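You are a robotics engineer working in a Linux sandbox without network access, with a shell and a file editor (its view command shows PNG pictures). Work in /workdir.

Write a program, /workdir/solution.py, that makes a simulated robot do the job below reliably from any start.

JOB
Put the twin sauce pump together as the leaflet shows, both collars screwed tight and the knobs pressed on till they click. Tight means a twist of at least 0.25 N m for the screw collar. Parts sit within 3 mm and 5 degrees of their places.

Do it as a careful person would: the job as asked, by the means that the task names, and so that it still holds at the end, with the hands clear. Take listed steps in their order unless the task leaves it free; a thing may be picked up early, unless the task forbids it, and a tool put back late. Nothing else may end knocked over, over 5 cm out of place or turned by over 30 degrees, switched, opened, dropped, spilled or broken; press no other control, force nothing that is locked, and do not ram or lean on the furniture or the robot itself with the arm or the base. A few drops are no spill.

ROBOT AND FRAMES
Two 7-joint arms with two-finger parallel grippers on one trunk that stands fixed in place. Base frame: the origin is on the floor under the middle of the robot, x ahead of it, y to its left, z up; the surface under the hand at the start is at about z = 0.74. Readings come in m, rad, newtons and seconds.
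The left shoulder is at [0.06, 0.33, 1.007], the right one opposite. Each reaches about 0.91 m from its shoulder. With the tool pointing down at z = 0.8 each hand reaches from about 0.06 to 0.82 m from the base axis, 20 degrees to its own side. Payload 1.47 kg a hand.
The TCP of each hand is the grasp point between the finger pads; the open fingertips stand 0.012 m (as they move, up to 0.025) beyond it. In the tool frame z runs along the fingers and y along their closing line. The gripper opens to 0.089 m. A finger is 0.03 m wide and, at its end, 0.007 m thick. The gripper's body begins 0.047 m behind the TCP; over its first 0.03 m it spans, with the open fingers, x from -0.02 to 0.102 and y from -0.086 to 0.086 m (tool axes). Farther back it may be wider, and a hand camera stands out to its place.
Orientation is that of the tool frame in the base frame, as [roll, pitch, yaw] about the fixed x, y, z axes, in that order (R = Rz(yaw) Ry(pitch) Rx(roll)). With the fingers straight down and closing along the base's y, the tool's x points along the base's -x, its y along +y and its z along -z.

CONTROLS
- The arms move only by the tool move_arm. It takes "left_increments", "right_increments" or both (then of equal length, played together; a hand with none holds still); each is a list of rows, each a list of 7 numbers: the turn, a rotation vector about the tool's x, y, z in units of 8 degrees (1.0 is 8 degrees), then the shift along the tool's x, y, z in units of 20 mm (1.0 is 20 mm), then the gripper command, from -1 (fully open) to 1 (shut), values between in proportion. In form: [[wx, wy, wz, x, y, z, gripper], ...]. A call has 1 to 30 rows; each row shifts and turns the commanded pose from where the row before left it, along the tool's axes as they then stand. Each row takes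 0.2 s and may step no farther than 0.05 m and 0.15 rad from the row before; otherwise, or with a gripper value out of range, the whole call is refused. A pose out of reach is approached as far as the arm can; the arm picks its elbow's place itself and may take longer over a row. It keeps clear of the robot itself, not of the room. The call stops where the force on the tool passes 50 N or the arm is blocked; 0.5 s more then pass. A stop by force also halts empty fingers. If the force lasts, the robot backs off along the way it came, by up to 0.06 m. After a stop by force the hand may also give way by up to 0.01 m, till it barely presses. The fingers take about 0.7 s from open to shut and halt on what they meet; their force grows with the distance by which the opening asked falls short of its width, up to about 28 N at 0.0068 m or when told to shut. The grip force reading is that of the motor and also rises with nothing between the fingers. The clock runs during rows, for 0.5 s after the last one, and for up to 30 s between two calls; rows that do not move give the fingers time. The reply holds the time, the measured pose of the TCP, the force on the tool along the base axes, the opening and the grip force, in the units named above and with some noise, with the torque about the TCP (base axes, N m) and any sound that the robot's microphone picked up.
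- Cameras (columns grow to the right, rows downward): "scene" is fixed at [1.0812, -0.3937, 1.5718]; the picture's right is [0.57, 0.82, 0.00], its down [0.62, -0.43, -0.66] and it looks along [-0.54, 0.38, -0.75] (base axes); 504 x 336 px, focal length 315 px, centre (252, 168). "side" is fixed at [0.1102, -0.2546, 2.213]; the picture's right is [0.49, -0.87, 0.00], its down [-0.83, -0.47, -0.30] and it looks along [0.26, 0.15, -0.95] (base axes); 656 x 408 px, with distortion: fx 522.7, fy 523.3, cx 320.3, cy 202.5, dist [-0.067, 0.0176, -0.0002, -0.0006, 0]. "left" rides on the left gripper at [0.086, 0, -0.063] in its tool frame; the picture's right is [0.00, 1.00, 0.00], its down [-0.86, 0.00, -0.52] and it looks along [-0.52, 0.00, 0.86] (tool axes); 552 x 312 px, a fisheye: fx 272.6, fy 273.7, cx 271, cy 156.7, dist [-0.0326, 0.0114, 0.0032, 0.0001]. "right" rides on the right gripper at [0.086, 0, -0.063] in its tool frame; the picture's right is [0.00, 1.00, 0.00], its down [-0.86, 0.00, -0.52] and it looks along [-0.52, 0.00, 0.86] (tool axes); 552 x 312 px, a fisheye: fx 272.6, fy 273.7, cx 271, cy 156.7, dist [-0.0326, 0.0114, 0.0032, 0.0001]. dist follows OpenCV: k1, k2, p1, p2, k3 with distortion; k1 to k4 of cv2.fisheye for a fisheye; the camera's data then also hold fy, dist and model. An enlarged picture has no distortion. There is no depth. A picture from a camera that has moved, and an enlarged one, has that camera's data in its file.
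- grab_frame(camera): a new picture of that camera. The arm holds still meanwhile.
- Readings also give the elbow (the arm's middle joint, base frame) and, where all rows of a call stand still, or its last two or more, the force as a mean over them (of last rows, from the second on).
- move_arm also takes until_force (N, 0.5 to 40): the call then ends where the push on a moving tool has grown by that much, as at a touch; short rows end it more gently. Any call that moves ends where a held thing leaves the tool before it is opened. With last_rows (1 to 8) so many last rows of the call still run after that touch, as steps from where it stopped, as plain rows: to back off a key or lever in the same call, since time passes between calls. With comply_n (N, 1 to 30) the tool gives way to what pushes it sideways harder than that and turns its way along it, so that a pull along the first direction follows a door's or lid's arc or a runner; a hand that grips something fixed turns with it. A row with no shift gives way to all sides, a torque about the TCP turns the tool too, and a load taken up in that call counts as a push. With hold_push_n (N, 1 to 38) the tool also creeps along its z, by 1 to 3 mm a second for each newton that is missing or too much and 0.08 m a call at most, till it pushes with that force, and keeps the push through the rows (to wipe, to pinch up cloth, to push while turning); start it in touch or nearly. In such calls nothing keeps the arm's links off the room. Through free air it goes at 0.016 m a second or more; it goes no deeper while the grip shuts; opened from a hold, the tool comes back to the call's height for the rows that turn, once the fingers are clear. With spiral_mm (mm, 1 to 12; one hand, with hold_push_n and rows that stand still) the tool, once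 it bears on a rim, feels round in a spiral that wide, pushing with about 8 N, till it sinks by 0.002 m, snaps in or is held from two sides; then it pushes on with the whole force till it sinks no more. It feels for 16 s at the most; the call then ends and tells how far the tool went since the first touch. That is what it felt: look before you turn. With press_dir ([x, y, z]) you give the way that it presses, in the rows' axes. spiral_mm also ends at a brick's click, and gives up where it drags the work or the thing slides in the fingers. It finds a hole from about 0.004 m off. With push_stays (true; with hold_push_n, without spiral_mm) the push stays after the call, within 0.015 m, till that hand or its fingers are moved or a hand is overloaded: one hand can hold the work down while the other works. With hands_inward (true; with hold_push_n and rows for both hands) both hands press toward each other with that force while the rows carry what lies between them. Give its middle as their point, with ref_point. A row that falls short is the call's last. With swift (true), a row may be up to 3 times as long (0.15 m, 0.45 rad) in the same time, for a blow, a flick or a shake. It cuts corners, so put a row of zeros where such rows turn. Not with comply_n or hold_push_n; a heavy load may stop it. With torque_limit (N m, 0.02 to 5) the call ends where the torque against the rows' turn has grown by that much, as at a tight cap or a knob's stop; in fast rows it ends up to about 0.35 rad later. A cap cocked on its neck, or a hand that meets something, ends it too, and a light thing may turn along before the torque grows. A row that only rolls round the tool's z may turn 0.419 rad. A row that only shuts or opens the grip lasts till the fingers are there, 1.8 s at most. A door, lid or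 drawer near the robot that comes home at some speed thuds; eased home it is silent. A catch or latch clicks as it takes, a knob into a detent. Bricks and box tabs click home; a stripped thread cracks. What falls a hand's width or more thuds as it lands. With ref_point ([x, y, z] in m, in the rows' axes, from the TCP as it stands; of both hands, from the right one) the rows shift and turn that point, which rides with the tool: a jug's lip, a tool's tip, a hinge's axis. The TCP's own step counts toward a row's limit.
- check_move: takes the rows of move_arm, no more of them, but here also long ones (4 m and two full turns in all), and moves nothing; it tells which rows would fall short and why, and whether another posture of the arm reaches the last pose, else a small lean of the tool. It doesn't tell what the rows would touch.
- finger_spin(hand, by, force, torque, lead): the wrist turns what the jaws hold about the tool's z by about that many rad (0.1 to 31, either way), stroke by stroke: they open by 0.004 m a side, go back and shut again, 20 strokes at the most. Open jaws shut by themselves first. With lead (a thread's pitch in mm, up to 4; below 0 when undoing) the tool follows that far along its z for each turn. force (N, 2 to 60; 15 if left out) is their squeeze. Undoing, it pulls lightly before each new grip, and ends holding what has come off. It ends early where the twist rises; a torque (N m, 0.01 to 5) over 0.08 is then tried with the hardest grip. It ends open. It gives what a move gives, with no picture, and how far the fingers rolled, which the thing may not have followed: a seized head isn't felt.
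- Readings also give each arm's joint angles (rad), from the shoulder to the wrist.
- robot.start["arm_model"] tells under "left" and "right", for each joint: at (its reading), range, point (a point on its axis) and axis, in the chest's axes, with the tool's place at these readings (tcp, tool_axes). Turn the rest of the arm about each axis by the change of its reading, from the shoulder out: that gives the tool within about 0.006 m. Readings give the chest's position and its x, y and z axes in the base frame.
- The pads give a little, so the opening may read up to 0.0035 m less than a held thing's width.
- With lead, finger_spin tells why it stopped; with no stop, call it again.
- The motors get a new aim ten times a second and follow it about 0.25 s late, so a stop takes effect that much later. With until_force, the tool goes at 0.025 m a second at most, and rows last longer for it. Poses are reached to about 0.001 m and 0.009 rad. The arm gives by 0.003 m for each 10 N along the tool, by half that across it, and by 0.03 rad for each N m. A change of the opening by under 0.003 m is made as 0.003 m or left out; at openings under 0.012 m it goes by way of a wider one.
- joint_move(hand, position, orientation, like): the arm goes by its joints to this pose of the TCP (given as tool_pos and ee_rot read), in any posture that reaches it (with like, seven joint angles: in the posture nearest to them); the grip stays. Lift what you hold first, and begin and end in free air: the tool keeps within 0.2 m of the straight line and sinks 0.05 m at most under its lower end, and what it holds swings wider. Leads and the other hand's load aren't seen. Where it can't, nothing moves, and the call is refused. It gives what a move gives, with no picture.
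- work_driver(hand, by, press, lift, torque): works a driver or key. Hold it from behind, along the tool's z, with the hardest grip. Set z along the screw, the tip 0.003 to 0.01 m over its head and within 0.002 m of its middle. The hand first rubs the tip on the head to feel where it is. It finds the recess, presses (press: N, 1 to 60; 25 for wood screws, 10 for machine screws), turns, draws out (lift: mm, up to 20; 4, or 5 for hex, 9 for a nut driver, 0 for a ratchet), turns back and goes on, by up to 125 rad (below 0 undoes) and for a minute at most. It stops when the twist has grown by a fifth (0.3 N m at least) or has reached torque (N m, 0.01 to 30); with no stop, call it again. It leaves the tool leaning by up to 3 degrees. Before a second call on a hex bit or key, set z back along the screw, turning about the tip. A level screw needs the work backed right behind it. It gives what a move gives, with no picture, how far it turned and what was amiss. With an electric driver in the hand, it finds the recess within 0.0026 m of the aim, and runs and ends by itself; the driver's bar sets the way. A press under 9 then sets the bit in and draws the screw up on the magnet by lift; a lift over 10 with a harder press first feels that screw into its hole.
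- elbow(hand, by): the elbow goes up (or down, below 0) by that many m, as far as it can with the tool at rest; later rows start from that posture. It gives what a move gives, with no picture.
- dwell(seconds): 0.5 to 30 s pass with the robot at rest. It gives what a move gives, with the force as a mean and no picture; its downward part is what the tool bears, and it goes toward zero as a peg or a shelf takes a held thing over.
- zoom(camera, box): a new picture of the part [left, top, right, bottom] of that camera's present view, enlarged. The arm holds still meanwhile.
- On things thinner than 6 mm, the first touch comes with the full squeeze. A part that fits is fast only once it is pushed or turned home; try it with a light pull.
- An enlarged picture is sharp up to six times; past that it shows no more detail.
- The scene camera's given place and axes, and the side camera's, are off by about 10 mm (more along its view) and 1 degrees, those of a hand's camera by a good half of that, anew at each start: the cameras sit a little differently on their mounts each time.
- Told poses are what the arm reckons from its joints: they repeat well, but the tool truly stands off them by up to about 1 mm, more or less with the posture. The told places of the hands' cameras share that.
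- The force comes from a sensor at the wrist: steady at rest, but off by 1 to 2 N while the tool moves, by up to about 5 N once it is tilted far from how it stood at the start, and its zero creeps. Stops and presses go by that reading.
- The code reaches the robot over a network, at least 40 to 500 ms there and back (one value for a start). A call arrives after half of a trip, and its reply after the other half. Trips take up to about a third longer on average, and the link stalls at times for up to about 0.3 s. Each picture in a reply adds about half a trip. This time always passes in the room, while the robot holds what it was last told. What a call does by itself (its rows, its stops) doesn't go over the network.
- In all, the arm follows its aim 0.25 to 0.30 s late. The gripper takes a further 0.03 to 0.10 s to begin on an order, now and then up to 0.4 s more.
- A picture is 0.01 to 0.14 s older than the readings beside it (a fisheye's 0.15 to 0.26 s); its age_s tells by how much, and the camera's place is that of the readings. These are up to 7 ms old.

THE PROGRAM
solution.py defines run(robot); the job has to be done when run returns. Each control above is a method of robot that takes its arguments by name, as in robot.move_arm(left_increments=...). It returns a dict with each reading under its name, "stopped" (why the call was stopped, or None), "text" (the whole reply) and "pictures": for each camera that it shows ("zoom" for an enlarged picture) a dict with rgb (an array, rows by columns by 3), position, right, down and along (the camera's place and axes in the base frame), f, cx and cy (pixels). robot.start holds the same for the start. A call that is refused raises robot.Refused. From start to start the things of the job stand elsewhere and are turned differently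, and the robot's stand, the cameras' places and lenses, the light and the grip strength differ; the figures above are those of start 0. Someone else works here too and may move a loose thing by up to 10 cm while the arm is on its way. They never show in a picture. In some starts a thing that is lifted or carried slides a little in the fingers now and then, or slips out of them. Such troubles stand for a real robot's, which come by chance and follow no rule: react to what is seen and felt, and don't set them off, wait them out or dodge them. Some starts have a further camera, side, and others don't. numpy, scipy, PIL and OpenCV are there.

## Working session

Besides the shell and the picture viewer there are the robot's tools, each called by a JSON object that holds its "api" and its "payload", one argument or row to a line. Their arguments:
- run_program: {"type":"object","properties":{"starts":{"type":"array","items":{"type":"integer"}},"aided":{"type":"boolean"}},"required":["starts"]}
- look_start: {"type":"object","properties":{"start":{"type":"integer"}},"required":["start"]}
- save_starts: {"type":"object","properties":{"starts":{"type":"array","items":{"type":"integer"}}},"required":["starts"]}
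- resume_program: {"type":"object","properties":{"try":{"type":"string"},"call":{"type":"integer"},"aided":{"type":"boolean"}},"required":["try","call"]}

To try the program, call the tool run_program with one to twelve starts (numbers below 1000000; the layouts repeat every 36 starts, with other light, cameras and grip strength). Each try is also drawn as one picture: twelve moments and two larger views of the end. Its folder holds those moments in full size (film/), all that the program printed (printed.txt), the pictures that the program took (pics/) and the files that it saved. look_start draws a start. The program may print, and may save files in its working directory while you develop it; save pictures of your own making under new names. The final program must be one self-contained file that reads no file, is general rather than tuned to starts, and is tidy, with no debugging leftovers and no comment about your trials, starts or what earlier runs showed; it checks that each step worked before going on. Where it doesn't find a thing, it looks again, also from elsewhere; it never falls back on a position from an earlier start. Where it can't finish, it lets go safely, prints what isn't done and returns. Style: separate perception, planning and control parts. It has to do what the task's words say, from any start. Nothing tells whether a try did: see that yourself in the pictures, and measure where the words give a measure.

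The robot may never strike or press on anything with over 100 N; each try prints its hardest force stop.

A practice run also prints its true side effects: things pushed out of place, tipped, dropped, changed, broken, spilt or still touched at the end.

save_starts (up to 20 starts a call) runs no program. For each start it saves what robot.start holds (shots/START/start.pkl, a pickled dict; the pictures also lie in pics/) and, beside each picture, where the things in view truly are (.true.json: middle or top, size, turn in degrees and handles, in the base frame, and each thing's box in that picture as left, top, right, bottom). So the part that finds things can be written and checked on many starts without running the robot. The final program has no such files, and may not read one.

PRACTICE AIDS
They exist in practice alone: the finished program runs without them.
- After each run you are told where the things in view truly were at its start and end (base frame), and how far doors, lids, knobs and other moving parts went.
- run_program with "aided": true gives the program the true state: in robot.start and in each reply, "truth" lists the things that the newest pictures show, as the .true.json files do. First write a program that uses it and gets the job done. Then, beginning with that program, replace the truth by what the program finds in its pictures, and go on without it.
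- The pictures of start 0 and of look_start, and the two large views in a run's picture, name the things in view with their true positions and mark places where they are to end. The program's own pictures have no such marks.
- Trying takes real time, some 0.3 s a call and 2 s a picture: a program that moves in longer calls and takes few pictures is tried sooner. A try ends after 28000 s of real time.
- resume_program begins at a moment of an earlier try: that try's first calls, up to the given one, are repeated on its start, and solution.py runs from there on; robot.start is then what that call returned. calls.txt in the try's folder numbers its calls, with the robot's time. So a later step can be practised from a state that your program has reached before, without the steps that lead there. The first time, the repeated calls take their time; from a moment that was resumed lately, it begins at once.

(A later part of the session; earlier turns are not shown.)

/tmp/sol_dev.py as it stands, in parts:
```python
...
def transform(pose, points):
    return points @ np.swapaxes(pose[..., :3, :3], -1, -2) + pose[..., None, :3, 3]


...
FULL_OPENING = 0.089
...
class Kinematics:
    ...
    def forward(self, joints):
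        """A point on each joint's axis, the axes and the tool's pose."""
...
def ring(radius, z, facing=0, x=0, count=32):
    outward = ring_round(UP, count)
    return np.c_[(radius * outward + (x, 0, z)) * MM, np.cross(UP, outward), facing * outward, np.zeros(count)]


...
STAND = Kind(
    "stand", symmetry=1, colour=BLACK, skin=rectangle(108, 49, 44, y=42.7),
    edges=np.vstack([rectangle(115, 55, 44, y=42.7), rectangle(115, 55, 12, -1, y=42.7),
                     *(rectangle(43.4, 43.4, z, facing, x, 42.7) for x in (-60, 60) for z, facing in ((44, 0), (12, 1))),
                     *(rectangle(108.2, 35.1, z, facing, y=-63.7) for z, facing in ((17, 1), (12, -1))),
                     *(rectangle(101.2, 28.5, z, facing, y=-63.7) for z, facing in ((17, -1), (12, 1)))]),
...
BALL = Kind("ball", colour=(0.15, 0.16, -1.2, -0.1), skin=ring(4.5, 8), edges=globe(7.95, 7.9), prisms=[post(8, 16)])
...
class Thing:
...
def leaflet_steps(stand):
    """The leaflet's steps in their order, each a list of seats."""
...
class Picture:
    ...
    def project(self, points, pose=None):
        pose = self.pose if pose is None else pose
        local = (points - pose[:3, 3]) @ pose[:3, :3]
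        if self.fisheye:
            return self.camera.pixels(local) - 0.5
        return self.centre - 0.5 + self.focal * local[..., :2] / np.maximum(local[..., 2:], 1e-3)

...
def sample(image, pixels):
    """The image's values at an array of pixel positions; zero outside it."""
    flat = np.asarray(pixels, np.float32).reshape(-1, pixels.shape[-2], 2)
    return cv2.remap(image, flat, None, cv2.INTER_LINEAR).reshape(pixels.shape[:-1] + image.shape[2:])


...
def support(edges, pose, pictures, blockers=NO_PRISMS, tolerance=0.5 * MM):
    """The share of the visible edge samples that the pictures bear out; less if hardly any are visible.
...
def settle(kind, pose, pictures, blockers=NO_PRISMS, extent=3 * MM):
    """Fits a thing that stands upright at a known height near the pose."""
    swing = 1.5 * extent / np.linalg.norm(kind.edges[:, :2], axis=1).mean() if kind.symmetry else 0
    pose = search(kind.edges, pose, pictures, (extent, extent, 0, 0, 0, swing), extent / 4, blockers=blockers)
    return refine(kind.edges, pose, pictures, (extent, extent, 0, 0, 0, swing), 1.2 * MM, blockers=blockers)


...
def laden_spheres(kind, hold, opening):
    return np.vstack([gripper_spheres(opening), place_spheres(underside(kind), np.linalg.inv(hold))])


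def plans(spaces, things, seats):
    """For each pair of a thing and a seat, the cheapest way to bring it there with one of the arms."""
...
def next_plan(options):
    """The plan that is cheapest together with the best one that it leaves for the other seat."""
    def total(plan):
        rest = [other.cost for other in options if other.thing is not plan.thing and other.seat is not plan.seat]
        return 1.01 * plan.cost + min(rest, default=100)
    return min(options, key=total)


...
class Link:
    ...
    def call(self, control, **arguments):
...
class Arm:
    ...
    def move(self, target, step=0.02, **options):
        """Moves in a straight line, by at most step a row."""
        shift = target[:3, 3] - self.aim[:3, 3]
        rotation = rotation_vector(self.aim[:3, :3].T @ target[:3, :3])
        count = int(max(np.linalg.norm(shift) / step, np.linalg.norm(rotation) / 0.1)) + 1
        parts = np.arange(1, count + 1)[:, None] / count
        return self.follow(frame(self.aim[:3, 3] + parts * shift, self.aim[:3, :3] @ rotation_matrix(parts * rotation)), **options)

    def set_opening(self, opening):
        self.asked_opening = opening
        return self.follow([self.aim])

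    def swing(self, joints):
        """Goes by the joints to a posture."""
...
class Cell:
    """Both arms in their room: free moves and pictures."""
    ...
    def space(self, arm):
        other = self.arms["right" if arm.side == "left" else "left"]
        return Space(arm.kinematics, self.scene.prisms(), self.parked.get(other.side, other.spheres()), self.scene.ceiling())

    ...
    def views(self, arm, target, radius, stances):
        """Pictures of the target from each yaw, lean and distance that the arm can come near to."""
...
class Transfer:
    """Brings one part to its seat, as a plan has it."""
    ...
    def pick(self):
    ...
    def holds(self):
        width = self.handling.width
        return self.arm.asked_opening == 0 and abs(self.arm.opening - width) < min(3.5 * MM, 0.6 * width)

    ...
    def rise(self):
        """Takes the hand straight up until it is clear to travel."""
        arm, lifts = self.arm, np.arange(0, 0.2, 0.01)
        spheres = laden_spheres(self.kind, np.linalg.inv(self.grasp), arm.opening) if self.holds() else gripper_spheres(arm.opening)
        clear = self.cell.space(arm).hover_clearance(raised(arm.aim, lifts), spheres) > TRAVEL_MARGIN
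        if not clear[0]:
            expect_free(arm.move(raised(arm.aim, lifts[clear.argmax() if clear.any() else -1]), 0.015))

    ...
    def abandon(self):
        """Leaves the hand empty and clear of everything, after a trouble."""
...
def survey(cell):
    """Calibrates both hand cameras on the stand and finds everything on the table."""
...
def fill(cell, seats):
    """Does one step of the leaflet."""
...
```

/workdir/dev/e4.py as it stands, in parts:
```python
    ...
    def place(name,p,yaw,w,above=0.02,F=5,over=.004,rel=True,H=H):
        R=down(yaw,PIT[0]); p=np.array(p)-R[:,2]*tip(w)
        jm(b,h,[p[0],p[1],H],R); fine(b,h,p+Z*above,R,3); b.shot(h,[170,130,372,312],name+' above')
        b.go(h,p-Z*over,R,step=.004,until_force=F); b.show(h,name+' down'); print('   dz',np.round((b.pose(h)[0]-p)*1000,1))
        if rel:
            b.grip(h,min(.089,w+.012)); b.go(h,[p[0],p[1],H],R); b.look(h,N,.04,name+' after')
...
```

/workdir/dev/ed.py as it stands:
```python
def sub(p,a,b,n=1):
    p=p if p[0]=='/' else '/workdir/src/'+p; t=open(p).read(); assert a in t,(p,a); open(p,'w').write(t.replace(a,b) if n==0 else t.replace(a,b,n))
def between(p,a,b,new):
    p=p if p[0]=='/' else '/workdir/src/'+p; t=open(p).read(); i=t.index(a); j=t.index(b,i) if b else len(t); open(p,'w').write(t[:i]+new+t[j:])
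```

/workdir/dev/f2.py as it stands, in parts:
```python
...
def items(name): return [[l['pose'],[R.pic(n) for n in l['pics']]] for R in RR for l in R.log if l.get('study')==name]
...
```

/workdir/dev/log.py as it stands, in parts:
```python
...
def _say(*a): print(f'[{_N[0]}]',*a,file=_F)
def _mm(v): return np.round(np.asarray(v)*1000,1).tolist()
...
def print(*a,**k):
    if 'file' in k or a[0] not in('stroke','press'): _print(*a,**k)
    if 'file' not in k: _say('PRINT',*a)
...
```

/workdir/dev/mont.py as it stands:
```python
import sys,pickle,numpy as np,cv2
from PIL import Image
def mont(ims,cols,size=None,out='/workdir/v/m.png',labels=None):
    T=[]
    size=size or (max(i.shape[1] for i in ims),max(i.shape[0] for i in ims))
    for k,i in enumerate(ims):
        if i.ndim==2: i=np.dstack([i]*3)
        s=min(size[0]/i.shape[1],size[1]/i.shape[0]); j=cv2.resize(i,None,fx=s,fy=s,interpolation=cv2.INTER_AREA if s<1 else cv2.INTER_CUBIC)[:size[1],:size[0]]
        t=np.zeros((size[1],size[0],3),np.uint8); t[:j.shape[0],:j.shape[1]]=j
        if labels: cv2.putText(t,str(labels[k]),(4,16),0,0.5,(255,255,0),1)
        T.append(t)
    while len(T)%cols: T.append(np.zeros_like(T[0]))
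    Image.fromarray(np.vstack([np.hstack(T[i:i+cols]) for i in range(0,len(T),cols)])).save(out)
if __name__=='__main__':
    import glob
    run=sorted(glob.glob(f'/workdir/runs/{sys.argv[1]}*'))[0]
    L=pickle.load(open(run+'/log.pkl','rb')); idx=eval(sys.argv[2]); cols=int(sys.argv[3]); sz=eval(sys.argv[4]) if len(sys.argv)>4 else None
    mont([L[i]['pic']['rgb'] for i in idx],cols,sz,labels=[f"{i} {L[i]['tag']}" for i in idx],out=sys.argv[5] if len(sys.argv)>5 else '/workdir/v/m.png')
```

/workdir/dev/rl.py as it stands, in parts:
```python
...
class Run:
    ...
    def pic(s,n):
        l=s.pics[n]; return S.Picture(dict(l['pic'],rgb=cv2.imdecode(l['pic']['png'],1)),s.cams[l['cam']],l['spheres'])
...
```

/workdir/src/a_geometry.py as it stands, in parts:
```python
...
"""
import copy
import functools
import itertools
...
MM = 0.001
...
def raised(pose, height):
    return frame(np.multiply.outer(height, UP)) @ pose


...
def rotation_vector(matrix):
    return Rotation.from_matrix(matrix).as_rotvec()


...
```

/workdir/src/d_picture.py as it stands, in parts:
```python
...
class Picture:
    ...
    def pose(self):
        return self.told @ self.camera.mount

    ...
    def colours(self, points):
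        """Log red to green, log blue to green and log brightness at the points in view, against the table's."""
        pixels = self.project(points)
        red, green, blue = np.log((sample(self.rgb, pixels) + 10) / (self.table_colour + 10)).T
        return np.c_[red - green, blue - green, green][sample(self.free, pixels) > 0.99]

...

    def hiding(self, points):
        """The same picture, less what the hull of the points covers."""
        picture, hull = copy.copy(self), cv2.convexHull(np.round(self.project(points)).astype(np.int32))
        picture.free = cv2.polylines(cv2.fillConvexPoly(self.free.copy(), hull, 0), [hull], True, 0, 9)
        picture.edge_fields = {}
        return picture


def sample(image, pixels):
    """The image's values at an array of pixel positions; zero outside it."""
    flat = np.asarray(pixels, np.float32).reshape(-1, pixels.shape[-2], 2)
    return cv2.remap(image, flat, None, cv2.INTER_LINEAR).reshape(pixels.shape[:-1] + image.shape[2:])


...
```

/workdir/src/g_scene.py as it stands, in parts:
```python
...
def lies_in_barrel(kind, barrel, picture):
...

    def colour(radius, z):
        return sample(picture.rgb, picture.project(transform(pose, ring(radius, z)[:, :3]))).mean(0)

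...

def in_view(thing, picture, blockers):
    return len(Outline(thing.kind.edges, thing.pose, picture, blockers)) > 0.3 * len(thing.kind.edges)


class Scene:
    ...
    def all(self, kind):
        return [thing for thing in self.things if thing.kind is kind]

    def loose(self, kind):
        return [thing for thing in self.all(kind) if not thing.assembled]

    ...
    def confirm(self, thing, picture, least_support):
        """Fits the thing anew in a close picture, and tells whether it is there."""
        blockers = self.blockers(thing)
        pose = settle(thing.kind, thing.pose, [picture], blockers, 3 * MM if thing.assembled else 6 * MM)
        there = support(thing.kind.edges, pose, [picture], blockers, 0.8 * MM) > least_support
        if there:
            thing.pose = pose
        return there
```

```bash
cd /workdir; cat src/m_skills.py; cat dev/log.py; cat dev/build.py; cat dev/dv.sh
```

```text
# ======================================================================================
# Control: taking and fitting parts
# ======================================================================================

TOUCH = 4.0
LOOK_HEIGHT = 50 * MM
GRIP_PRESS, TIP_PRESS = 20.0, 36.0
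CHECK_VIEWS = ((30, 10, 0.24), (130, 10, 0.24), (220, 10, 0.24))
SEATED_WITHIN = 2 * MM
FEELING = np.vstack([(0, 0, 0), 0.9 * MM * ring_round(UP, 4)[[0, 2, 1, 3]] @ turn(UP, 45 * DEG), 1.7 * MM * ring_round(UP, 4)[[0, 2, 1, 3]]])
THREAD_PITCH = 3 * MM
TIGHT, TIGHT_ENOUGH = 0.38, 0.31


class Transfer:
    """Brings one part to its seat, as a plan has it."""

    def __init__(self, cell, plan, just_seen):
        self.cell, self.scene, self.plan, self.arm = cell, cell.scene, plan, cell.arms[plan.side]
        self.thing, self.seat, self.kind, self.handling = plan.thing, plan.seat, plan.thing.kind, HANDLING[plan.thing.kind]
        self.least_support = FAINT_SUPPORT if just_seen else CLEAR_SUPPORT
        self.fastened = False
        self.grasp = np.linalg.inv(plan.hold)  # The part's pose in the tool frame.
        self.hand_at_pick = np.linalg.inv(self.thing.pose) @ plan.pick.hand
        self.part_at_release = np.linalg.inv(self.seat.pose) @ plan.place.hand @ self.grasp

    def run(self):
        self.measure_seat()
        self.pick()
        self.carry_to(self.plan.place)
        self.fit()
        self.release(self.plan.place)
        self.check()

    def measure_seat(self):
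        """Measures what the part goes onto, from the very posture in which the part will be brought."""
        self.cell.travel(self.arm, self.plan.place.hover)
        tops = [base.hull[base.hull[:, 2] > base.hull[:, 2].max() - 45 * MM] for base in self.seat.bases]
        picture = self.cell.close_up(self.arm, np.vstack(tops))
        for base in self.seat.bases:
            self.scene.confirm(base, picture, FAINT_SUPPORT)

    def pick(self):
        arm, approach = self.arm, self.plan.pick
        self.cell.travel(arm, approach.hover, settle=False)
        arm.set_opening(approach.opening)
        expect_free(arm.move(raised(approach.hand, LOOK_HEIGHT), 0.015))
        there = self.scene.confirm(self.thing, self.cell.close_up(arm, self.thing.hull), self.least_support)
        self.scene.things.remove(self.thing)
        if not there:
            raise Trouble(f"the {self.kind.name} is not where it was")
        hand = self.thing.pose @ self.hand_at_pick
        arm.follow([raised(hand, LOOK_HEIGHT)])
        expect_free(arm.move(hand, until_force=TOUCH))
        arm.set_opening(0)
        self.expect_held()
        expect_free(arm.move(raised(hand, approach.lift), 0.012))
        self.expect_held()

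    def holds(self):
        width = self.handling.width
        return self.arm.asked_opening == 0 and abs(self.arm.opening - width) < min(3.5 * MM, 0.6 * width)

    def expect_held(self):
        if not self.holds():
            raise Trouble(f"the fingers do not hold the {self.kind.name}")

    def carry_to(self, approach):
        self.cell.travel(self.arm, approach.hover, laden_spheres(self.kind, np.linalg.inv(self.grasp), self.handling.width))

    def measure_grasp(self):
        self.expect_held()
        held = Thing(self.kind, self.arm.pose @ self.grasp)
        pose = locate_held(self.kind, held.pose, self.arm.pose, self.cell.close_up(self.arm, held.hull))
        self.grasp = np.linalg.inv(self.arm.pose) @ pose

    def fit(self):
        """Lowers the part into its seat and makes it fast there."""
        goal = self.seat.pose @ self.part_at_release
        sway = (self.seat.bases[-1].position - self.seat.bases[0].position) * (1, 1, 0)
        for _ in range(3):
            self.measure_grasp()
            if self.insert(goal, sway):
                break
            self.arm.move(raised(goal @ np.linalg.inv(self.grasp), self.plan.place.lift), 0.012)
        else:
            raise Trouble(f"the {self.kind.name} does not go home")
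        self.fastened = self.kind in (COLLAR, KNOB)
        if self.kind is COLLAR:
            screw(self.arm, self.seat.pose, self.plan.place)
        if self.kind is KNOB:
            snap(self.arm, self.seat.pose, self.plan.place)

    def insert(self, goal, sway):
        """Lowers the part to the goal, feeling round for the way wherever it catches. Tells whether it got there."""
        arm, handling = self.arm, self.handling
        narrows = np.array(handling.narrows) - handling.release
        hand = goal @ np.linalg.inv(self.grasp)
        height = max(handling.entry - handling.release, 0) + 4 * MM
        bottom = -2.5 * MM if np.isclose(narrows, 0).any() else 0.0
        arm.move(raised(hand, arm.aim[2, 3] - hand[2, 3]))
        expect_free(arm.move(frame(sway) @ raised(hand, height), until_force=TOUCH))
        lag = 0.7 * ((arm.aim - arm.pose) @ self.grasp)[:3, 3] * (1, 1, 0)
        for aside in FEELING @ goal[:3, :3].T:
            heights = descent(height, bottom, narrows)[:, None]
            path = frame(heights * UP + np.clip(heights / 0.05, 0, 1) * sway + lag + aside) @ hand
            if aside.any():
                arm.follow([raised(arm.aim, 3 * MM), path[0]])
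            arm.follow(path, until_force=TOUCH)
            self.expect_held()
            height = arm.pose[2, 3] - hand[2, 3]
            if height < SEATED_WITHIN:
                return True
            height += 3 * MM
        return False

    def release(self, approach):
        self.arm.set_opening(approach.opening)
        expect_free(self.arm.move(raised(self.arm.aim, 0.06), 0.012))

    def check(self):
        """Looks whether the part sits as it should, and notes where it is."""
        thing, seat = self.thing, self.seat
        thing.pose, thing.assembled, seat.thing = seat.pose, True, thing
        self.scene.things.append(thing)
        pose = self.look_into_barrel() if self.kind in (BALL, SPRING) else self.look_at_seat()
        if pose is None:
            self.scene.things.remove(thing)
            seat.thing = None
            raise Trouble(f"the {self.kind.name} is not in its place")
        if not sits(pose, seat.pose):
            thing.pose, thing.assembled, seat.thing = upright(pose[:3, 3], yaw_of(pose)), False, None
            raise Trouble(f"the {self.kind.name} does not sit right")
        thing.pose = upright((*pose[:2, 3], seat.pose[2, 3]), yaw_of(pose))

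    def look_at_seat(self):
        blockers, hull = self.scene.blockers(self.thing), self.thing.hull
        pose = locate_seated(self.kind, self.seat.pose, [self.cell.close_up(self.arm, hull)], blockers)
        self.rise()
        if pose is None or not sits(pose, self.seat.pose):
            pictures = self.cell.views(self.arm, hull.mean(0), 0.6 * np.ptp(hull, axis=0).max() + 0.01, CHECK_VIEWS)
            pose = locate_seated(self.kind, self.seat.pose, pictures, blockers)
        return pose

    def look_into_barrel(self):
        barrel = self.seat.base.thing
        mouth = barrel.position + BARREL.prisms[0][6] * UP
        self.rise()
        self.cell.travel(self.arm, self.cell.space(self.arm).overhead(mouth, self.arm.joints))
        return self.seat.pose if lies_in_barrel(self.kind, barrel, self.cell.close_up(self.arm, mouth[None], 22 * MM)) else None

    def rise(self):
        """Takes the hand straight up until it is clear to travel."""
        arm, lifts = self.arm, np.arange(0, 0.2, 0.01)
        spheres = laden_spheres(self.kind, np.linalg.inv(self.grasp), arm.opening) if self.holds() else gripper_spheres(arm.opening)
        clear = self.cell.space(arm).hover_clearance(raised(arm.aim, lifts), spheres) > TRAVEL_MARGIN
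        if not clear[0]:
            expect_free(arm.move(raised(arm.aim, lifts[clear.argmax() if clear.any() else -1]), 0.015))

    def put_back(self):
        """Sets the part down where it was taken from."""
        self.rise()
        self.carry_to(self.plan.pick)
        self.measure_grasp()
        hand = self.thing.pose @ self.hand_at_pick @ np.linalg.inv(self.plan.hold) @ np.linalg.inv(self.grasp)
        self.arm.move(raised(hand, self.arm.aim[2, 3] - hand[2, 3]))
        self.arm.follow(raised(hand, descent(self.arm.aim[2, 3] - hand[2, 3], -2.5 * MM, [0])), until_force=TOUCH)
        self.release(self.plan.pick)

    def abandon(self):
        """Leaves the hand empty and clear of everything, after a trouble."""
        if self.holds() and not self.fastened:
            self.put_back()
        elif self.arm.asked_opening == 0:
            self.arm.set_opening(self.plan.pick.opening)
        self.rise()


def sits(pose, seat):
    return np.linalg.norm((pose - seat)[:3, 3]) < 3.5 * MM and tilt_of(pose) < 3.5 * DEG


def descent(top, bottom, narrows):
    """Heights for the rows of a way down; they lie close together where the part may meet something."""
    heights = [top]
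    while heights[-1] > bottom:
        careful = any(-2 * MM < heights[-1] - narrow < 5.5 * MM for narrow in narrows)
        heights.append(max(heights[-1] - (1.2 * MM if careful else 4 * MM), bottom))
    return np.array(heights)


def press(arm, force):
    """Presses straight down, harder step by step, until a click is heard or the force is reached. Tells whether it clicked."""
    start = arm.reading("ft_force")[2]
    for _ in range(int(force / 2)):
        reply = arm.follow(raised(arm.aim, -np.array([1, 2, 3, 3]) * MM))
        print("press", (arm.pose[:3, 3] * 1000).round(1), arm.reading("ft_force").round(1))
        if "snap" in reply["text"] or "click" in reply["text"]:
            return True
        if arm.reading("ft_force")[2] - start > force:
            break
    return False


def snap(arm, seat, approach):
    """Presses the knob on its rod until it clicks: in the grip, and if that is too weak, with the shut fingertips."""
    held = arm.aim
    clicked = press(arm, GRIP_PRESS)
    arm.move(held, 0.004)
    if not clicked:
        arm.set_opening(approach.opening)
        arm.move(raised(held, 0.04))
        arm.set_opening(0)
        tip = transform(frame(rotation=held[:3, :3]), np.array([(-13 * MM * np.sign(np.round(held[2, 0], 1)), 0, fingertip(0))]))[0]
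        over_knob = frame(seat[:3, 3] + KNOB.prisms[0][6] * UP - tip, held[:3, :3])
        arm.move(raised(over_knob, 8 * MM))
        arm.move(raised(over_knob, -3 * MM), 0.0015, until_force=TOUCH)
        clicked = press(arm, TIP_PRESS)
        arm.move(raised(over_knob, 8 * MM), 0.004)
    if not clicked:
        raise Trouble("the knob does not click")


def twist(arm, centre):
    """The counter-clockwise torque on the hand about the vertical through the centre."""
    return (arm.reading("ft_torque") + np.cross(arm.pose[:3, 3] - centre, arm.reading("ft_force")))[2]


def screw(arm, seat, approach):
    """Turns the collar, which rests on its thread, clockwise in strokes until it proves tight in two grips running."""
    centre, start = seat[:3, 3], raised(arm.aim, -0.5 * MM)
    lowest = start[2, 3] - 1.8 * MM

    def turned(angles, pitch=0.0):
        return frame(centre) @ upright(np.outer(-angles / (2 * np.pi) * pitch, UP), -angles) @ frame(-centre) @ start

    total, was_tight, zero = 0.0, False, twist(arm, centre)
    while total < 3.2 * 2 * np.pi:
        pace = 0.09 if total + approach.stroke < 1.9 * 2 * np.pi and not was_tight else 0.05
        reply = arm.follow(turned(np.arange(approach.stroke, 0, -pace)[::-1], THREAD_PITCH), torque_limit=TIGHT)
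        angle = wrap(yaw_of(start) - yaw_of(arm.aim))
        tight = "torque" in (reply["stopped"] or "") or twist(arm, centre) - zero > TIGHT_ENOUGH
        print("stroke", round(angle, 2), tight, round(twist(arm, centre) - zero, 3), arm.reading("ft_force").round(1), (arm.pose[:3, 3] * 1000).round(1), round(arm.opening, 4))
        if tight and was_tight:
            return
        total, was_tight = total + max(angle, 0.3), tight
        arm.set_opening(approach.opening)
        start = raised(start, max(-angle / (2 * np.pi) * THREAD_PITCH, lowest - start[2, 3]))
        expect_free(arm.follow(turned(np.linspace(angle, 0, int(abs(angle) / 0.14) + 2))))
        zero = twist(arm, centre)
        arm.set_opening(0)
    raise Trouble("the collar does not get tight")




# ---- dev logging wrapper
import pickle as _pk, sys as _sys, time as _tm, traceback as _tb, os as _os, re as _re
_SEEN={}; _LOG=[]; _N=[0]; _CELL=[None]; _F=open('dev.txt','w',buffering=1)
def _say(*a): print(f'[{_N[0]}]',*a,file=_F)
def _mm(v): return np.round(np.asarray(v)*1000,1).tolist()
def _d(a,b):
    "pose b against a, base axes"
    return f"d{_mm((b-a)[:3,3])} r{np.round(np.degrees(rotation_vector(b[:3,:3]@a[:3,:3].T)),1).tolist()}"
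_call=Link.call
def _c(self,control,**k):
    if not _SEEN:
        for t in self.readings.get('truth') or []: _SEEN.setdefault((t['name'],),[]).append(np.array(t['centre']))
    r=_call(self,control,**k); _N[0]+=1
    side=k.get('hand') or k.get('camera') or ('left' if 'left_increments' in k else 'right' if 'right_increments' in k else None)
    _LOG.append(dict(n=_N[0],call=control,args=k,reply={a:b for a,b in r.items() if a!='pictures'}))
    for t in r.get('truth') or []:
        key=(t['name'],); c=np.array(t['centre']); known=_SEEN.setdefault(key,[])
        if not any(np.linalg.norm(c-o)<.004 for o in known):
            if len(known)>=(1 if t['name'] in('drip tray','red tub','brown tub','pump stand','push knob','screw collar') else 2) and c[2]<.83 and np.linalg.norm((c-_SEEN[('pump stand',)][0])[:2])>.1 and not any(np.linalg.norm(c-np.array(self.readings[s+'_tool_pos']))<.07 and self.readings[s+'_finger_force']>5 for s in('left','right')): _say('  TRUTH new',t['name'],_mm(c),t.get('yaw'),_mm(t.get('size',0)))
            known.append(c)
    heard=_re.findall(r'heard.*',r['text'])
    if r.get('stopped') or heard: _say('  ',control,side,'STOP' ,(r.get('stopped') or '').split(';')[0].replace('the force on the tool changed by as much as was asked','touch').replace('stopped in ','')[:110],heard,side and (_mm(r[side+'_tool_pos']),np.round(r[side+'_ft_force'],1).tolist(),np.round(r[side+'_ft_torque'],2).tolist(),_mm(r[side+'_opening'])))
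    return r
Link.call=_c
_pinit=Picture.__init__
def _pi(self,data,camera,spheres):
    _pinit(self,data,camera,spheres); self.n=_N[0]
    f=_sys._getframe(1); names=[]
    while f and len(names)<6: names.append(f.f_code.co_name); f=f.f_back
    _LOG.append(dict(n=_N[0],pic={**{k:v for k,v in data.items() if k!='rgb'},'png':cv2.imencode('.png',data['rgb'])[1]},mount=camera.mount.copy(),cam=id(camera),spheres=spheres,stack=names))
Picture.__init__=_pi
def _wrap(name,after,owner=None):
    f=getattr(owner,name) if owner else globals()[name]
    def g(*a,**k):
        before=after(None,*a,**k) if getattr(after,'pre',0) else None
        r=f(*a,**k); after((r,before) if getattr(after,'pre',0) else r,*a,**k); return r
    if owner: setattr(owner,name,g)
    else: globals()[name]=g
def _held(r,kind,expected,hand,picture):
    _LOG.append(dict(n=picture.n,fit='held',kind=kind.name,prior=expected,pose=r,hand=hand))
    i=np.linalg.inv(hand); _say('held',kind.name,_d(i@expected,i@r),'sup %.2f'%support(kind.edges,r,[picture]))
_wrap('locate_held',_held)
def _seated(r,kind,seat,pictures,blockers):
    _LOG.append(dict(n=pictures[-1].n,fit='seated',kind=kind.name,prior=seat,pose=seat if r is None else r,blockers=blockers))
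    _say('seated',kind.name,len(pictures),None if r is None else _d(seat,r)+' sup %.2f'%support(kind.edges,r,pictures,blockers,.8*MM))
_wrap('locate_seated',_seated)
def _conf(r,scene,thing,picture,least):
    if r is None: return thing.pose.copy()
    ok,old=r; b=scene.blockers(thing)
    _LOG.append(dict(n=picture.n,fit='confirm',kind=thing.kind.name,prior=old,pose=thing.pose.copy(),blockers=b,ok=ok,assembled=thing.assembled))
    _say('confirm',thing.kind.name,ok,_d(old,thing.pose),'sup %.2f'%support(thing.kind.edges,thing.pose,[picture],b,.8*MM))
_wrap('lies_in_barrel',lambda r,kind,b,p:_say('inbarrel',kind.name,r))
_conf.pre=1; _wrap('confirm',_conf,Scene)
def _upd(r,scene,pictures,*a,**k):
    _LOG.append(dict(n=_N[0],things=[(t.kind.name,t.pose.copy(),t.assembled) for t in scene.things],table=scene.table,pics=[p.n for p in pictures],height=scene.height))
    _say('update',' '.join(f"{t.kind.name}{np.round(t.position[:2]*1000).astype(int).tolist()}" for t in scene.things if not t.assembled),'missing',[k.name for k in scene.missing()],'height',_mm(scene.height))
_wrap('update',_upd,Scene)
def _cal(r,camera,stand,close,wide):
    _LOG.append(dict(n=_N[0],calibrated=id(camera),mount=camera.mount.copy())); _say('calibrate',_d(stand,r),'mount',_d(np.eye(4),camera.mount),'sup %.2f'%support(STAND.edges,r,close))
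_wrap('calibrate',_cal)
def _np(p,options): _say('PLAN',p.thing.kind.name,p.side,'lean %.0f cost %.1f/%.1f open %.0f/%.0f lift %.2f/%.2f'%(np.degrees(np.arcsin(p.hold[2,0])),p.pick.cost,p.place.cost,p.pick.opening*1000,p.place.opening*1000,p.pick.lift,p.place.lift),'clock',_CELL[0].link.readings['clock'])
_wrap('next_plan',_np)
def _ins(r,t,goal,sway): _say('insert',r,_d(goal,t.arm.pose@t.grasp),'F',np.round(t.arm.reading('ft_force'),1).tolist(),'sway',_mm(sway[:2]))
_wrap('insert',_ins,Transfer)
_wrap('screw',lambda r,arm,*a:_say('screwed',_mm(arm.pose[:3,3]),arm.reading('ft_force').round(1).tolist(),arm.reading('ft_torque').round(2).tolist()))
_wrap('__init__',lambda r,cell,robot:_CELL.__setitem__(0,cell),Cell)
_print=print
def print(*a,**k):
    if 'file' in k or a[0] not in('stroke','press'): _print(*a,**k)
    if 'file' not in k: _say('PRINT',*a)
_run=run
def run(robot):
    t=_tm.time()
    try: _run(robot)
    except Exception: print(_tb.format_exc()[-900:])
    finally:
        _say('END wall',round(_tm.time()-t),'cpu',round(_tm.process_time()),'clock',_CELL[0].link.readings['clock'])
        _pk.dump(dict(log=_LOG,start=dict(robot.start),cams={id(a.camera):s for s,a in _CELL[0].arms.items()}),open('log.pkl','wb'))
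"build.py [extra files...] : joins src/*.py (+ extras) into solution.py; `from build import S` gives the namespace"
import glob,sys,types
def text(extra=()): return ''.join(open(f).read() for f in sorted(glob.glob('/workdir/src/*.py'))+list(extra)).rstrip('\n')+'\n'
if __name__=='__main__':
    t=text(sys.argv[1:]); compile(t,'solution','exec'); open('/workdir/solution.py','w').write(t); print(t.count('\n'),'lines')
else:
    open('/tmp/sol_dev.py','w').write(text()); sys.path.insert(0,'/tmp'); import sol_dev as S
#!/bin/bash
# dv.sh RUN_START [grep pattern] : compact dev log
cut -c1-190 /workdir/runs/${1/_/_start}/dev.txt | sed 's/, /,/g; s/move_arm //; s/ ([a-z]* hand)//; s/\.0\([],]\)/\1/g; s/-0\([],]\)/0\1/g' | grep -E "${2:-.}"
```

```bash
cd /workdir/dev; cat slips.py; cat rl.py; cat sh.py; cat ed.py; python3 slips.py 2>&1 | tail -40
```

```text
from rl import *
import sys
for name in sys.argv[1:]:
    R=Run(name.replace('_','_start')); C=R.calls; grabs=0
    for n,c in C.items():
        r=c['reply']
        rows=c['args'].get('left_increments') or c['args'].get('right_increments'); side=c['args'].get('hand') or ('left' if 'left_increments' in c['args'] else 'right')
        if rows and len(rows)==1 and rows[0][6]==1 and n>1 and C[n-1]['call']=='move_arm' and 'until_force' in C[n-1]['args']: g=n; grabs+=1
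        if 'left the tool' in (r.get('stopped') or ''):
            p0=np.array(C[g]['reply'][side+'_tool_pos']); p=np.array(r[side+'_tool_pos'])
            print(name,'grab#',grabs,'w %.0f'%(1000*C[g]['reply'][side+'_opening']),'call',n,c['call'],'t since grip %.1f'%(r['clock']-C[g]['reply']['clock']),'moved',((p-p0)*1000).round(),[(C[m]['call'][:5],round(C[m]['reply']['clock']-C[g]['reply']['clock'],1)) for m in range(g+1,n)],r['stopped'][:20],[l for l in r['text'].split('\n') if 'heard' in l])
    print(name,'grabs',grabs)
"run log access"
from build import S
import pickle,glob,numpy as np,cv2
from mont import mont
KINDS={k.name:k for k in vars(S).values() if isinstance(k,S.Kind)}
class Run:
    def __init__(s,name):
        s.dir=sorted(glob.glob(f'/workdir/runs/{name}'+('' if 'start' in name else '*')))[0]; d=pickle.load(open(s.dir+'/log.pkl','rb')); s.log=d['log']; s.start=d['start']; s.side=d['cams']
        s.cams={i:S.Camera(d['start']['pictures'][h]) for i,h in d['cams'].items()} if 'arm_model' in d['start'] else None
        for l in s.log:
            if 'calibrated' in l: s.cams[l['calibrated']].mount=l['mount']
        s.pics={l['n']:l for l in s.log if 'pic' in l}; s.calls={l['n']:l for l in s.log if 'call' in l}; s.fits=[l for l in s.log if 'fit' in l]
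    def pic(s,n):
        l=s.pics[n]; return S.Picture(dict(l['pic'],rgb=cv2.imdecode(l['pic']['png'],1)),s.cams[l['cam']],l['spheres'])
    def fitpic(s,f):
        p=s.pic(f['n'])
        if 'free' in f: p.free=np.unpackbits(f['free'])[:p.free.size].reshape(p.free.shape).astype(np.float32)
        return p
def draw(pic,items,k=1,blockers=S.NO_PRISMS,mask=True):
    im=np.clip(pic.rgb,0,255)
    if mask: im=im.copy(); im[cv2.morphologyEx(pic.free,cv2.MORPH_GRADIENT,np.ones((2,2)))>0]=(0,255,255)
    im=cv2.resize(im.astype(np.uint8),None,fx=k,fy=k,interpolation=cv2.INTER_CUBIC)
    for edges,pose in items:
        for u in S.Outline(edges,pose,pic,blockers).pixels: cv2.circle(im,tuple(int(x) for x in ((u+.5)*k-.5)*16),20,(255,0,255),-1,cv2.LINE_AA,4)
    return im
def show(R,ns,cols=3,size=(500,500)):
    F=[f for f in R.fits if f['n'] in ns]
    mont([draw(R.fitpic(f),[(KINDS[f['kind']].edges,f['pose'])],1,f.get('blockers',S.NO_PRISMS)) for f in F],cols,size,labels=[f"{f['n']} {f['fit']} {f['kind']}" for f in F])
if __name__=='__main__':
    import sys; R=Run(sys.argv[1]); show(R,eval(sys.argv[2]),*(eval(a) for a in sys.argv[3:]))
from rl import *
import sys
ims=[];L=[]
for a in sys.argv[3:]:
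    name,ns=a.split(':'); R=Run(name if 'start' in name else name.replace('_','_start'))
    for n in eval('['+ns+']'):
        F=[f for f in R.fits if f['n']==n]
        if F: ims.append(draw(R.fitpic(F[0]),[(KINDS[f['kind']].edges,f['pose']) for f in F],1,F[-1].get('blockers',S.NO_PRISMS))); L.append(f"{name} {n} {F[0]['fit']} {F[0]['kind']}")
        else: ims.append(draw(R.pic(n),[])); L.append(f'{name} {n}')
mont(ims,int(sys.argv[1]),(int(sys.argv[2]),)*2,labels=L)
def sub(p,a,b,n=1):
    p=p if p[0]=='/' else '/workdir/src/'+p; t=open(p).read(); assert a in t,(p,a); open(p,'w').write(t.replace(a,b) if n==0 else t.replace(a,b,n))
def between(p,a,b,new):
    p=p if p[0]=='/' else '/workdir/src/'+p; t=open(p).read(); i=t.index(a); j=t.index(b,i) if b else len(t); open(p,'w').write(t[:i]+new+t[j:])
```

```bash
cd /workdir/dev; python3 slips.py 020_0 020_3 020_6 020_9 2>&1 | cut -c1-260; python3 -c "
from rl import *
R=Run('020_start14')
for n,c in list(R.calls.items())[60:100]:
    print(n,c['call'],round(c['reply']['clock'],1),end='; ')
"; cat mont.py; ls /workdir/runs/020_start0 /workdir/runs/020_start0/film | head -30; du -sh /workdir/runs; df -h /workdir | tail -1
```

```text
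020_0 grab# 1 w 54 call 88 joint_move t since grip 8.7 moved [135. -22. 147.] [('move_', 3.4)] stopped (right hand) ['heard: thud']
020_0 grabs 1
020_3 grab# 4 w 42 call 150 move_arm t since grip 2.3 moved [-0.  0. 94.] [] stopped in row 9 (ri []
020_3 grabs 12
020_6 grab# 2 w 3 call 125 joint_move t since grip 6.0 moved [-94. 229. 148.] [('move_', 3.0)] stopped (right hand) ['heard: thud']
020_6 grabs 2
020_9 grab# 11 w 21 call 351 move_arm t since grip 1.7 moved [-0.  0. 47.] [] stopped in row 5 (ri []
020_9 grab# 13 w 12 call 396 move_arm t since grip 2.5 moved [ 0.  0. 94.] [] stopped in row 9 (le []
020_9 grabs 14
61 joint_move 115.2; 62 dwell 116.4; import sys,pickle,numpy as np,cv2
from PIL import Image
def mont(ims,cols,size=None,out='/workdir/v/m.png',labels=None):
    T=[]
    size=size or (max(i.shape[1] for i in ims),max(i.shape[0] for i in ims))
    for k,i in enumerate(ims):
        if i.ndim==2: i=np.dstack([i]*3)
        s=min(size[0]/i.shape[1],size[1]/i.shape[0]); j=cv2.resize(i,None,fx=s,fy=s,interpolation=cv2.INTER_AREA if s<1 else cv2.INTER_CUBIC)[:size[1],:size[0]]
        t=np.zeros((size[1],size[0],3),np.uint8); t[:j.shape[0],:j.shape[1]]=j
        if labels: cv2.putText(t,str(labels[k]),(4,16),0,0.5,(255,255,0),1)
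        T.append(t)
    while len(T)%cols: T.append(np.zeros_like(T[0]))
    Image.fromarray(np.vstack([np.hstack(T[i:i+cols]) for i in range(0,len(T),cols)])).save(out)
if __name__=='__main__':
    import glob
    run=sorted(glob.glob(f'/workdir/runs/{sys.argv[1]}*'))[0]
    L=pickle.load(open(run+'/log.pkl','rb')); idx=eval(sys.argv[2]); cols=int(sys.argv[3]); sz=eval(sys.argv[4]) if len(sys.argv)>4 else None
    mont([L[i]['pic']['rgb'] for i in idx],cols,sz,labels=[f"{i} {L[i]['tag']}" for i in idx],out=sys.argv[5] if len(sys.argv)>5 else '/workdir/v/m.png')
/workdir/runs/020_start0:
calls.txt
dev.txt
film
film.png
log.pkl
pics
printed.txt
solution.py

/workdir/runs/020_start0/film:
00_0s.png
01_19s.png
02_35s.png
03_64s.png
04_80s.png
05_102s.png
06_125s.png
07_151s.png
08_205s.png
09_259s.png
10_305s.png
11_356s.png
1.8G	/workdir/runs
/dev/vda        252G  3.3G   78G   4% /Traceback (most recent call last):
  File "<string>", line 5, in <module>
    print(n,c['call'],round(c['reply']['clock'],1),end='; ')
                            ~~~~~~~~~~^^^^^^^^^
KeyError: 'clock'
```

```bash
cd /workdir/dev; cat t15.py; cat t16.py; ls /workdir/runs | tr '\n' ' '
```

```text
from rl import *
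import sys
ims=[];L=[]
for name in sys.argv[1:]:
    R=Run(name.replace('_','_start'))
    B=[(f['n'],f['pose']) for f in R.fits if f['kind']=='barrel' and f['fit']!='held' and f['pose'][2,3]>.76]
    for n,l in R.pics.items():
        if l['stack'][2:3]==['check'] and R.calls[n-2]['call']=='joint_move':
            p=R.pic(n); pose=min([b for m,b in B if m<n][::-1],key=lambda b:round(np.linalg.norm((b[:3,3]-p.eye)[:2]),2))
            pose=S.settle(S.BARREL,pose,[p])
            g=np.linspace(-.013,.013,190); pts=np.stack(np.meshgrid(g,g,[.047]),-1)[:,:,0]+pose[:3,3]
            im=S.sample(cv2.GaussianBlur(p.rgb,(0,0),1.5),p.project(pts)); ims.append(np.clip(im*5,0,255).astype(np.uint8)); L.append(f'{name} {n}')
mont(ims,6,(190,190),labels=L)
from rl import *
import sys,collections
D=collections.defaultdict(list); rng=np.random.default_rng(0)
for name in sys.argv[1:]:
    R=Run(name.replace('_','_start'))
    for f in R.fits:
        if f['fit']!='confirm': continue
        k=KINDS[f['kind']]; p=R.pic(f['n']); b=f['blockers']; D[k.name,f['assembled']].append(S.support(k.edges,f['pose'],[p],b,.0008))
        if not f['assembled']:
            for d in ((.03,0,0),(0,.03,0),(-.05,0,0),(0,-.05,0)):
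                q=S.settle(k,f['pose']@S.frame(d),[p],b,.006); D[k.name,'false'].append(S.support(k.edges,q,[p],b,.0008))
    B=[(f['n'],f['pose']) for f in R.fits if f['kind']=='barrel' and f['fit']!='held' and f['pose'][2,3]>.76]
    for n,l in R.pics.items():
        if l['stack'][2:3]==['check'] and R.calls[n-2]['call']=='joint_move':
            p=R.pic(n); pose=min([b for m,b in B if m<n][::-1],key=lambda b:round(np.linalg.norm((b[:3,3]-p.eye)[:2]),2)); pose=S.settle(S.BARREL,pose,[p])
            c=lambda r,z:S.sample(p.rgb,p.project(S.transform(pose,S.ring(r,z)[:,:3]))).mean(0)
            print(name,n,'centre/ring',(c(1,48)/c(5.5,48)).round(2),'hoop/flange',(c(9.7,87.2)/c(15.5,108)).round(2),'hoopsup %.2f'%S.support(S.hoop(9.7,87.2,.8),pose,[p]))
for k,v in D.items(): print(k,np.round(sorted(v)[-5:] if k[1]=='false' else sorted(v)[:6],2))
003_start0 004_start0 005_start0 006_start0 007_start0 008_start0 009_start0 010_start0 011_start0 012_start0 012_start28 013_start12 013_start14 013_start15 013_start19 013_start21 013_start22 013_start25 013_start27 013_start31 013_start4 013_start6 013_start9 014_start0 015_start0 016_start0 016_start1 016_start2 016_start22 017_start3 017_start6 018_start0 018_start1 018_start14 018_start2 018_start22 018_start9 019_start1 019_start2 019_start22 020_start0 020_start14 020_start22 020_start3 020_start6 020_start9 
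```

```bash
cd /workdir/dev; cat > t17.py <<'E'
from rl import *
import sys,itertools
for name in sys.argv[1:]:
    R=Run(name.replace('_','_start'))
    B=[(f['n'],f['pose']) for f in R.fits if f['kind']=='barrel' and f['fit']!='held' and f['pose'][2,3]>.76]
    out=[]
    for n,l in R.pics.items():
        if ('check' in l['stack'] and R.calls[n-2]['call']=='joint_move' and 'views' not in l['stack']):
            p=R.pic(n); pose=min([b for m,b in B if m<n][::-1],key=lambda b:round(np.linalg.norm((b[:3,3]-p.eye)[:2]),2)); pose=S.settle(S.BARREL,pose,[p])
            c=lambda r,z:S.sample(p.rgb,p.project(S.transform(pose,S.ring(r,z)[:,:3])))
            red=np.array([c(r,87.2)[:,0] for r in np.arange(7.6,10.7,.3)]).max(0)/c(15.5,108)[:,0].mean()
            out.append('%d ball %.2f spring %.2f/%.2f'%(n,c(1,48)[:,1].mean()/c(5.5,48)[:,1].mean(),np.median(red),red.mean()))
    print(name,' | '.join(out))
E
python3 t17.py 019_1 019_2 019_22 020_14 020_22 020_3 020_9
```

```text
019_1 202 ball 0.48 spring 0.31/0.37 | 226 ball 0.48 spring 0.35/0.41 | 249 ball 1.65 spring 0.26/0.35 | 271 ball 1.53 spring 0.27/0.36 | 294 ball 1.71 spring 1.43/1.59 | 317 ball 1.42 spring 1.41/1.46
019_2 205 ball 0.28 spring 0.35/0.37 | 229 ball 0.33 spring 0.26/0.33 | 252 ball 1.67 spring 0.26/0.34 | 275 ball 1.88 spring 0.24/0.31 | 297 ball 1.57 spring 0.98/1.63 | 320 ball 1.40 spring 1.58/1.76
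019_22 205 ball 0.24 spring 0.39/0.41 | 229 ball 0.31 spring 0.39/0.41 | 252 ball 1.70 spring 0.32/0.37 | 275 ball 1.66 spring 0.35/0.39
020_14 245 ball 1.65 spring 0.35/0.30 | 267 ball 1.51 spring 0.33/0.36 | 295 ball 1.61 spring 1.41/1.65 | 319 ball 1.48 spring 1.44/1.52
020_22 245 ball 1.83 spring 0.31/0.36 | 268 ball 1.70 spring 0.37/0.40 | 291 ball 1.72 spring 1.24/1.33 | 362 ball 1.65 spring 1.32/1.56
020_3 267 ball 1.51 spring 0.30/0.34 | 290 ball 1.45 spring 0.34/0.38 | 314 ball 1.43 spring 1.16/1.19 | 386 ball 1.72 spring 1.20/1.37
020_9 271 ball 1.59 spring 0.32/0.35 | 314 ball 1.80 spring 0.30/0.36 | 339 ball 1.59 spring 1.44/1.68 | 384 ball 1.76 spring 1.17/1.66
```

```bash
cd /workdir/dev; python3 - <<'E'
from ed import *
between('g_scene.py','    def colour(radius, z):','def in_view','''    def colours(radius, z):
        return sample(picture.rgb, picture.project(transform(pose, ring(radius, z)[:, :3])))

    if kind is BALL:
        return colours(1, 48)[:, 1].mean() > 0.85 * colours(5.5, 48)[:, 1].mean()
    coil = np.max([colours(radius, 87.2)[:, 0] for radius in np.arange(7.6, 10.7, 0.3)], 0)
    return np.median(coil) > 0.65 * colours(15.5, 108)[:, 0].mean()


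''')
sub('g_scene.py','''        pose = settle(thing.kind, thing.pose, [picture], blockers, 3 * MM if thing.assembled else 6 * MM)
        there = support(thing.kind.edges, pose, [picture], blockers, 0.8 * MM) > least_support
        if there:
            thing.pose = pose
        return there
''','''        fits = [settle(thing.kind, thing.pose, [picture], blockers, extent * MM) for extent in ((3,) if thing.assembled else (2, 6))]
        ratings = [support(thing.kind.edges, pose, [picture], blockers, 0.8 * MM) for pose in fits]
        if max(ratings) > least_support:
            thing.pose = fits[np.argmax(ratings)]
        return max(ratings) > least_support
''')
between('d_picture.py','\n    def hiding','\n\ndef sample','')
sub('a_geometry.py','import copy\n','')
E
cat > drop.py <<'E'


# ---- dev: deliberate drops
def _drop(cell,seat,rng):
    kind=seat.kind; scene=cell.scene
    things=scene.loose(kind)
    if not things: return
    if rng.random()<.4: scene.ceiling=lambda:scene.height
    try:
        options=plans({side:cell.space(arm) for side,arm in cell.arms.items()},things,[seat])
        if not options: return
        t=Transfer(cell,next_plan(options),False); arm=t.arm
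        try: t.pick()
        except Trouble as e:
            _say('NATURAL',e); where=arm.pose@t.grasp; f=-1
            if 'not where' in str(e): t.abandon(); return
            if t.holds(): t.abandon(); return
        else:
            f=rng.uniform(-.25,1); spheres=laden_spheres(kind,t.plan.hold,t.handling.width)
            if f>0:
                route=[arm.joints]+cell.space(arm).route(arm.joints,t.plan.place.hover,spheres)
                J=np.vstack([np.linspace(a,b,60) for a,b in zip(route,route[1:])]); P=arm.kinematics.forward(J)[2]
                i=int(f*59.9)+60*(len(route)-2) if len(route)==2 else int(f*(len(J)-1))
                for q in route[1:1+i//60]: arm.swing(q)
                s=np.r_[0,np.cumsum(np.maximum(np.linalg.norm(np.diff(P[:,:3,3],axis=0),axis=1)/.035,np.linalg.norm(rotation_vector(P[1:,:3,:3]@P[:-1,:3,:3].transpose(0,2,1)),axis=1)/.12))]
                idx=np.minimum(np.searchsorted(s,s[i]+np.arange(-4,2)),len(J)-1); arm.swing(J[idx[0]])
                rows,aim=arm.rows(P[idx[1:]]); g=1-2*(t.handling.width+.016)/FULL_OPENING
                for r in rows[-2:]: r[6]=g
                arm.asked_opening=t.handling.width+.016
                r=cell.link.call('move_arm',**{arm.side+'_increments':rows}); arm.aim=arm.pose; where=P[i]@t.grasp
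            else: where=arm.pose@t.grasp; arm.set_opening(t.handling.width+.016)
    finally: scene.__dict__.pop('ceiling',None)
    arm.set_opening(t.handling.width+.016); t.rise()
    target=np.array([*where[:2,3],scene.height+.04])
    pics=cell.views(arm,target,.17,((0,0,.36),(80,0,.36),(160,10,.36),(240,10,.36)))
    _LOG.append(dict(n=_N[0],drop=kind.name,where=where,f=f,pics=[p.n for p in pics],known=[(x.kind.name,x.pose.copy(),x.assembled) for x in scene.things],table=scene.table,height=scene.height,seat=seat.pose,truth=cell.link.readings.get('truth')))
    _say('DROP',kind.name,'f %.2f'%f,_mm(where[:3,3]-(0,0,scene.height)))
def _run(robot):
    cell=Cell(robot); survey(cell); k=int(_os.getcwd().split('start')[-1]); rng=np.random.default_rng(k)
    built=_BUILT.get(k,0); n=0
    for seats in leaflet_steps(cell.scene.all(STAND)[0]):
        for seat in seats:
            n+=1
            try:
                if n<=built: fill(cell,[seat])
                else: _drop(cell,seat,rng)
            except Trouble as e:
                _say('TROUBLE',e)
                try:
                    a=cell.active; a.set_opening(.07); a.move(raised(a.aim,.05))
                except Trouble: pass
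            if seat.thing is None: seat.thing=Thing(seat.kind,seat.pose,True)
_BUILT={1:0,2:0,4:1,5:1,7:3,8:3,10:5,11:6,13:5,16:7,17:6,20:7}
E
python3 build.py log.py drop.py
```

```text
1806 lines
```

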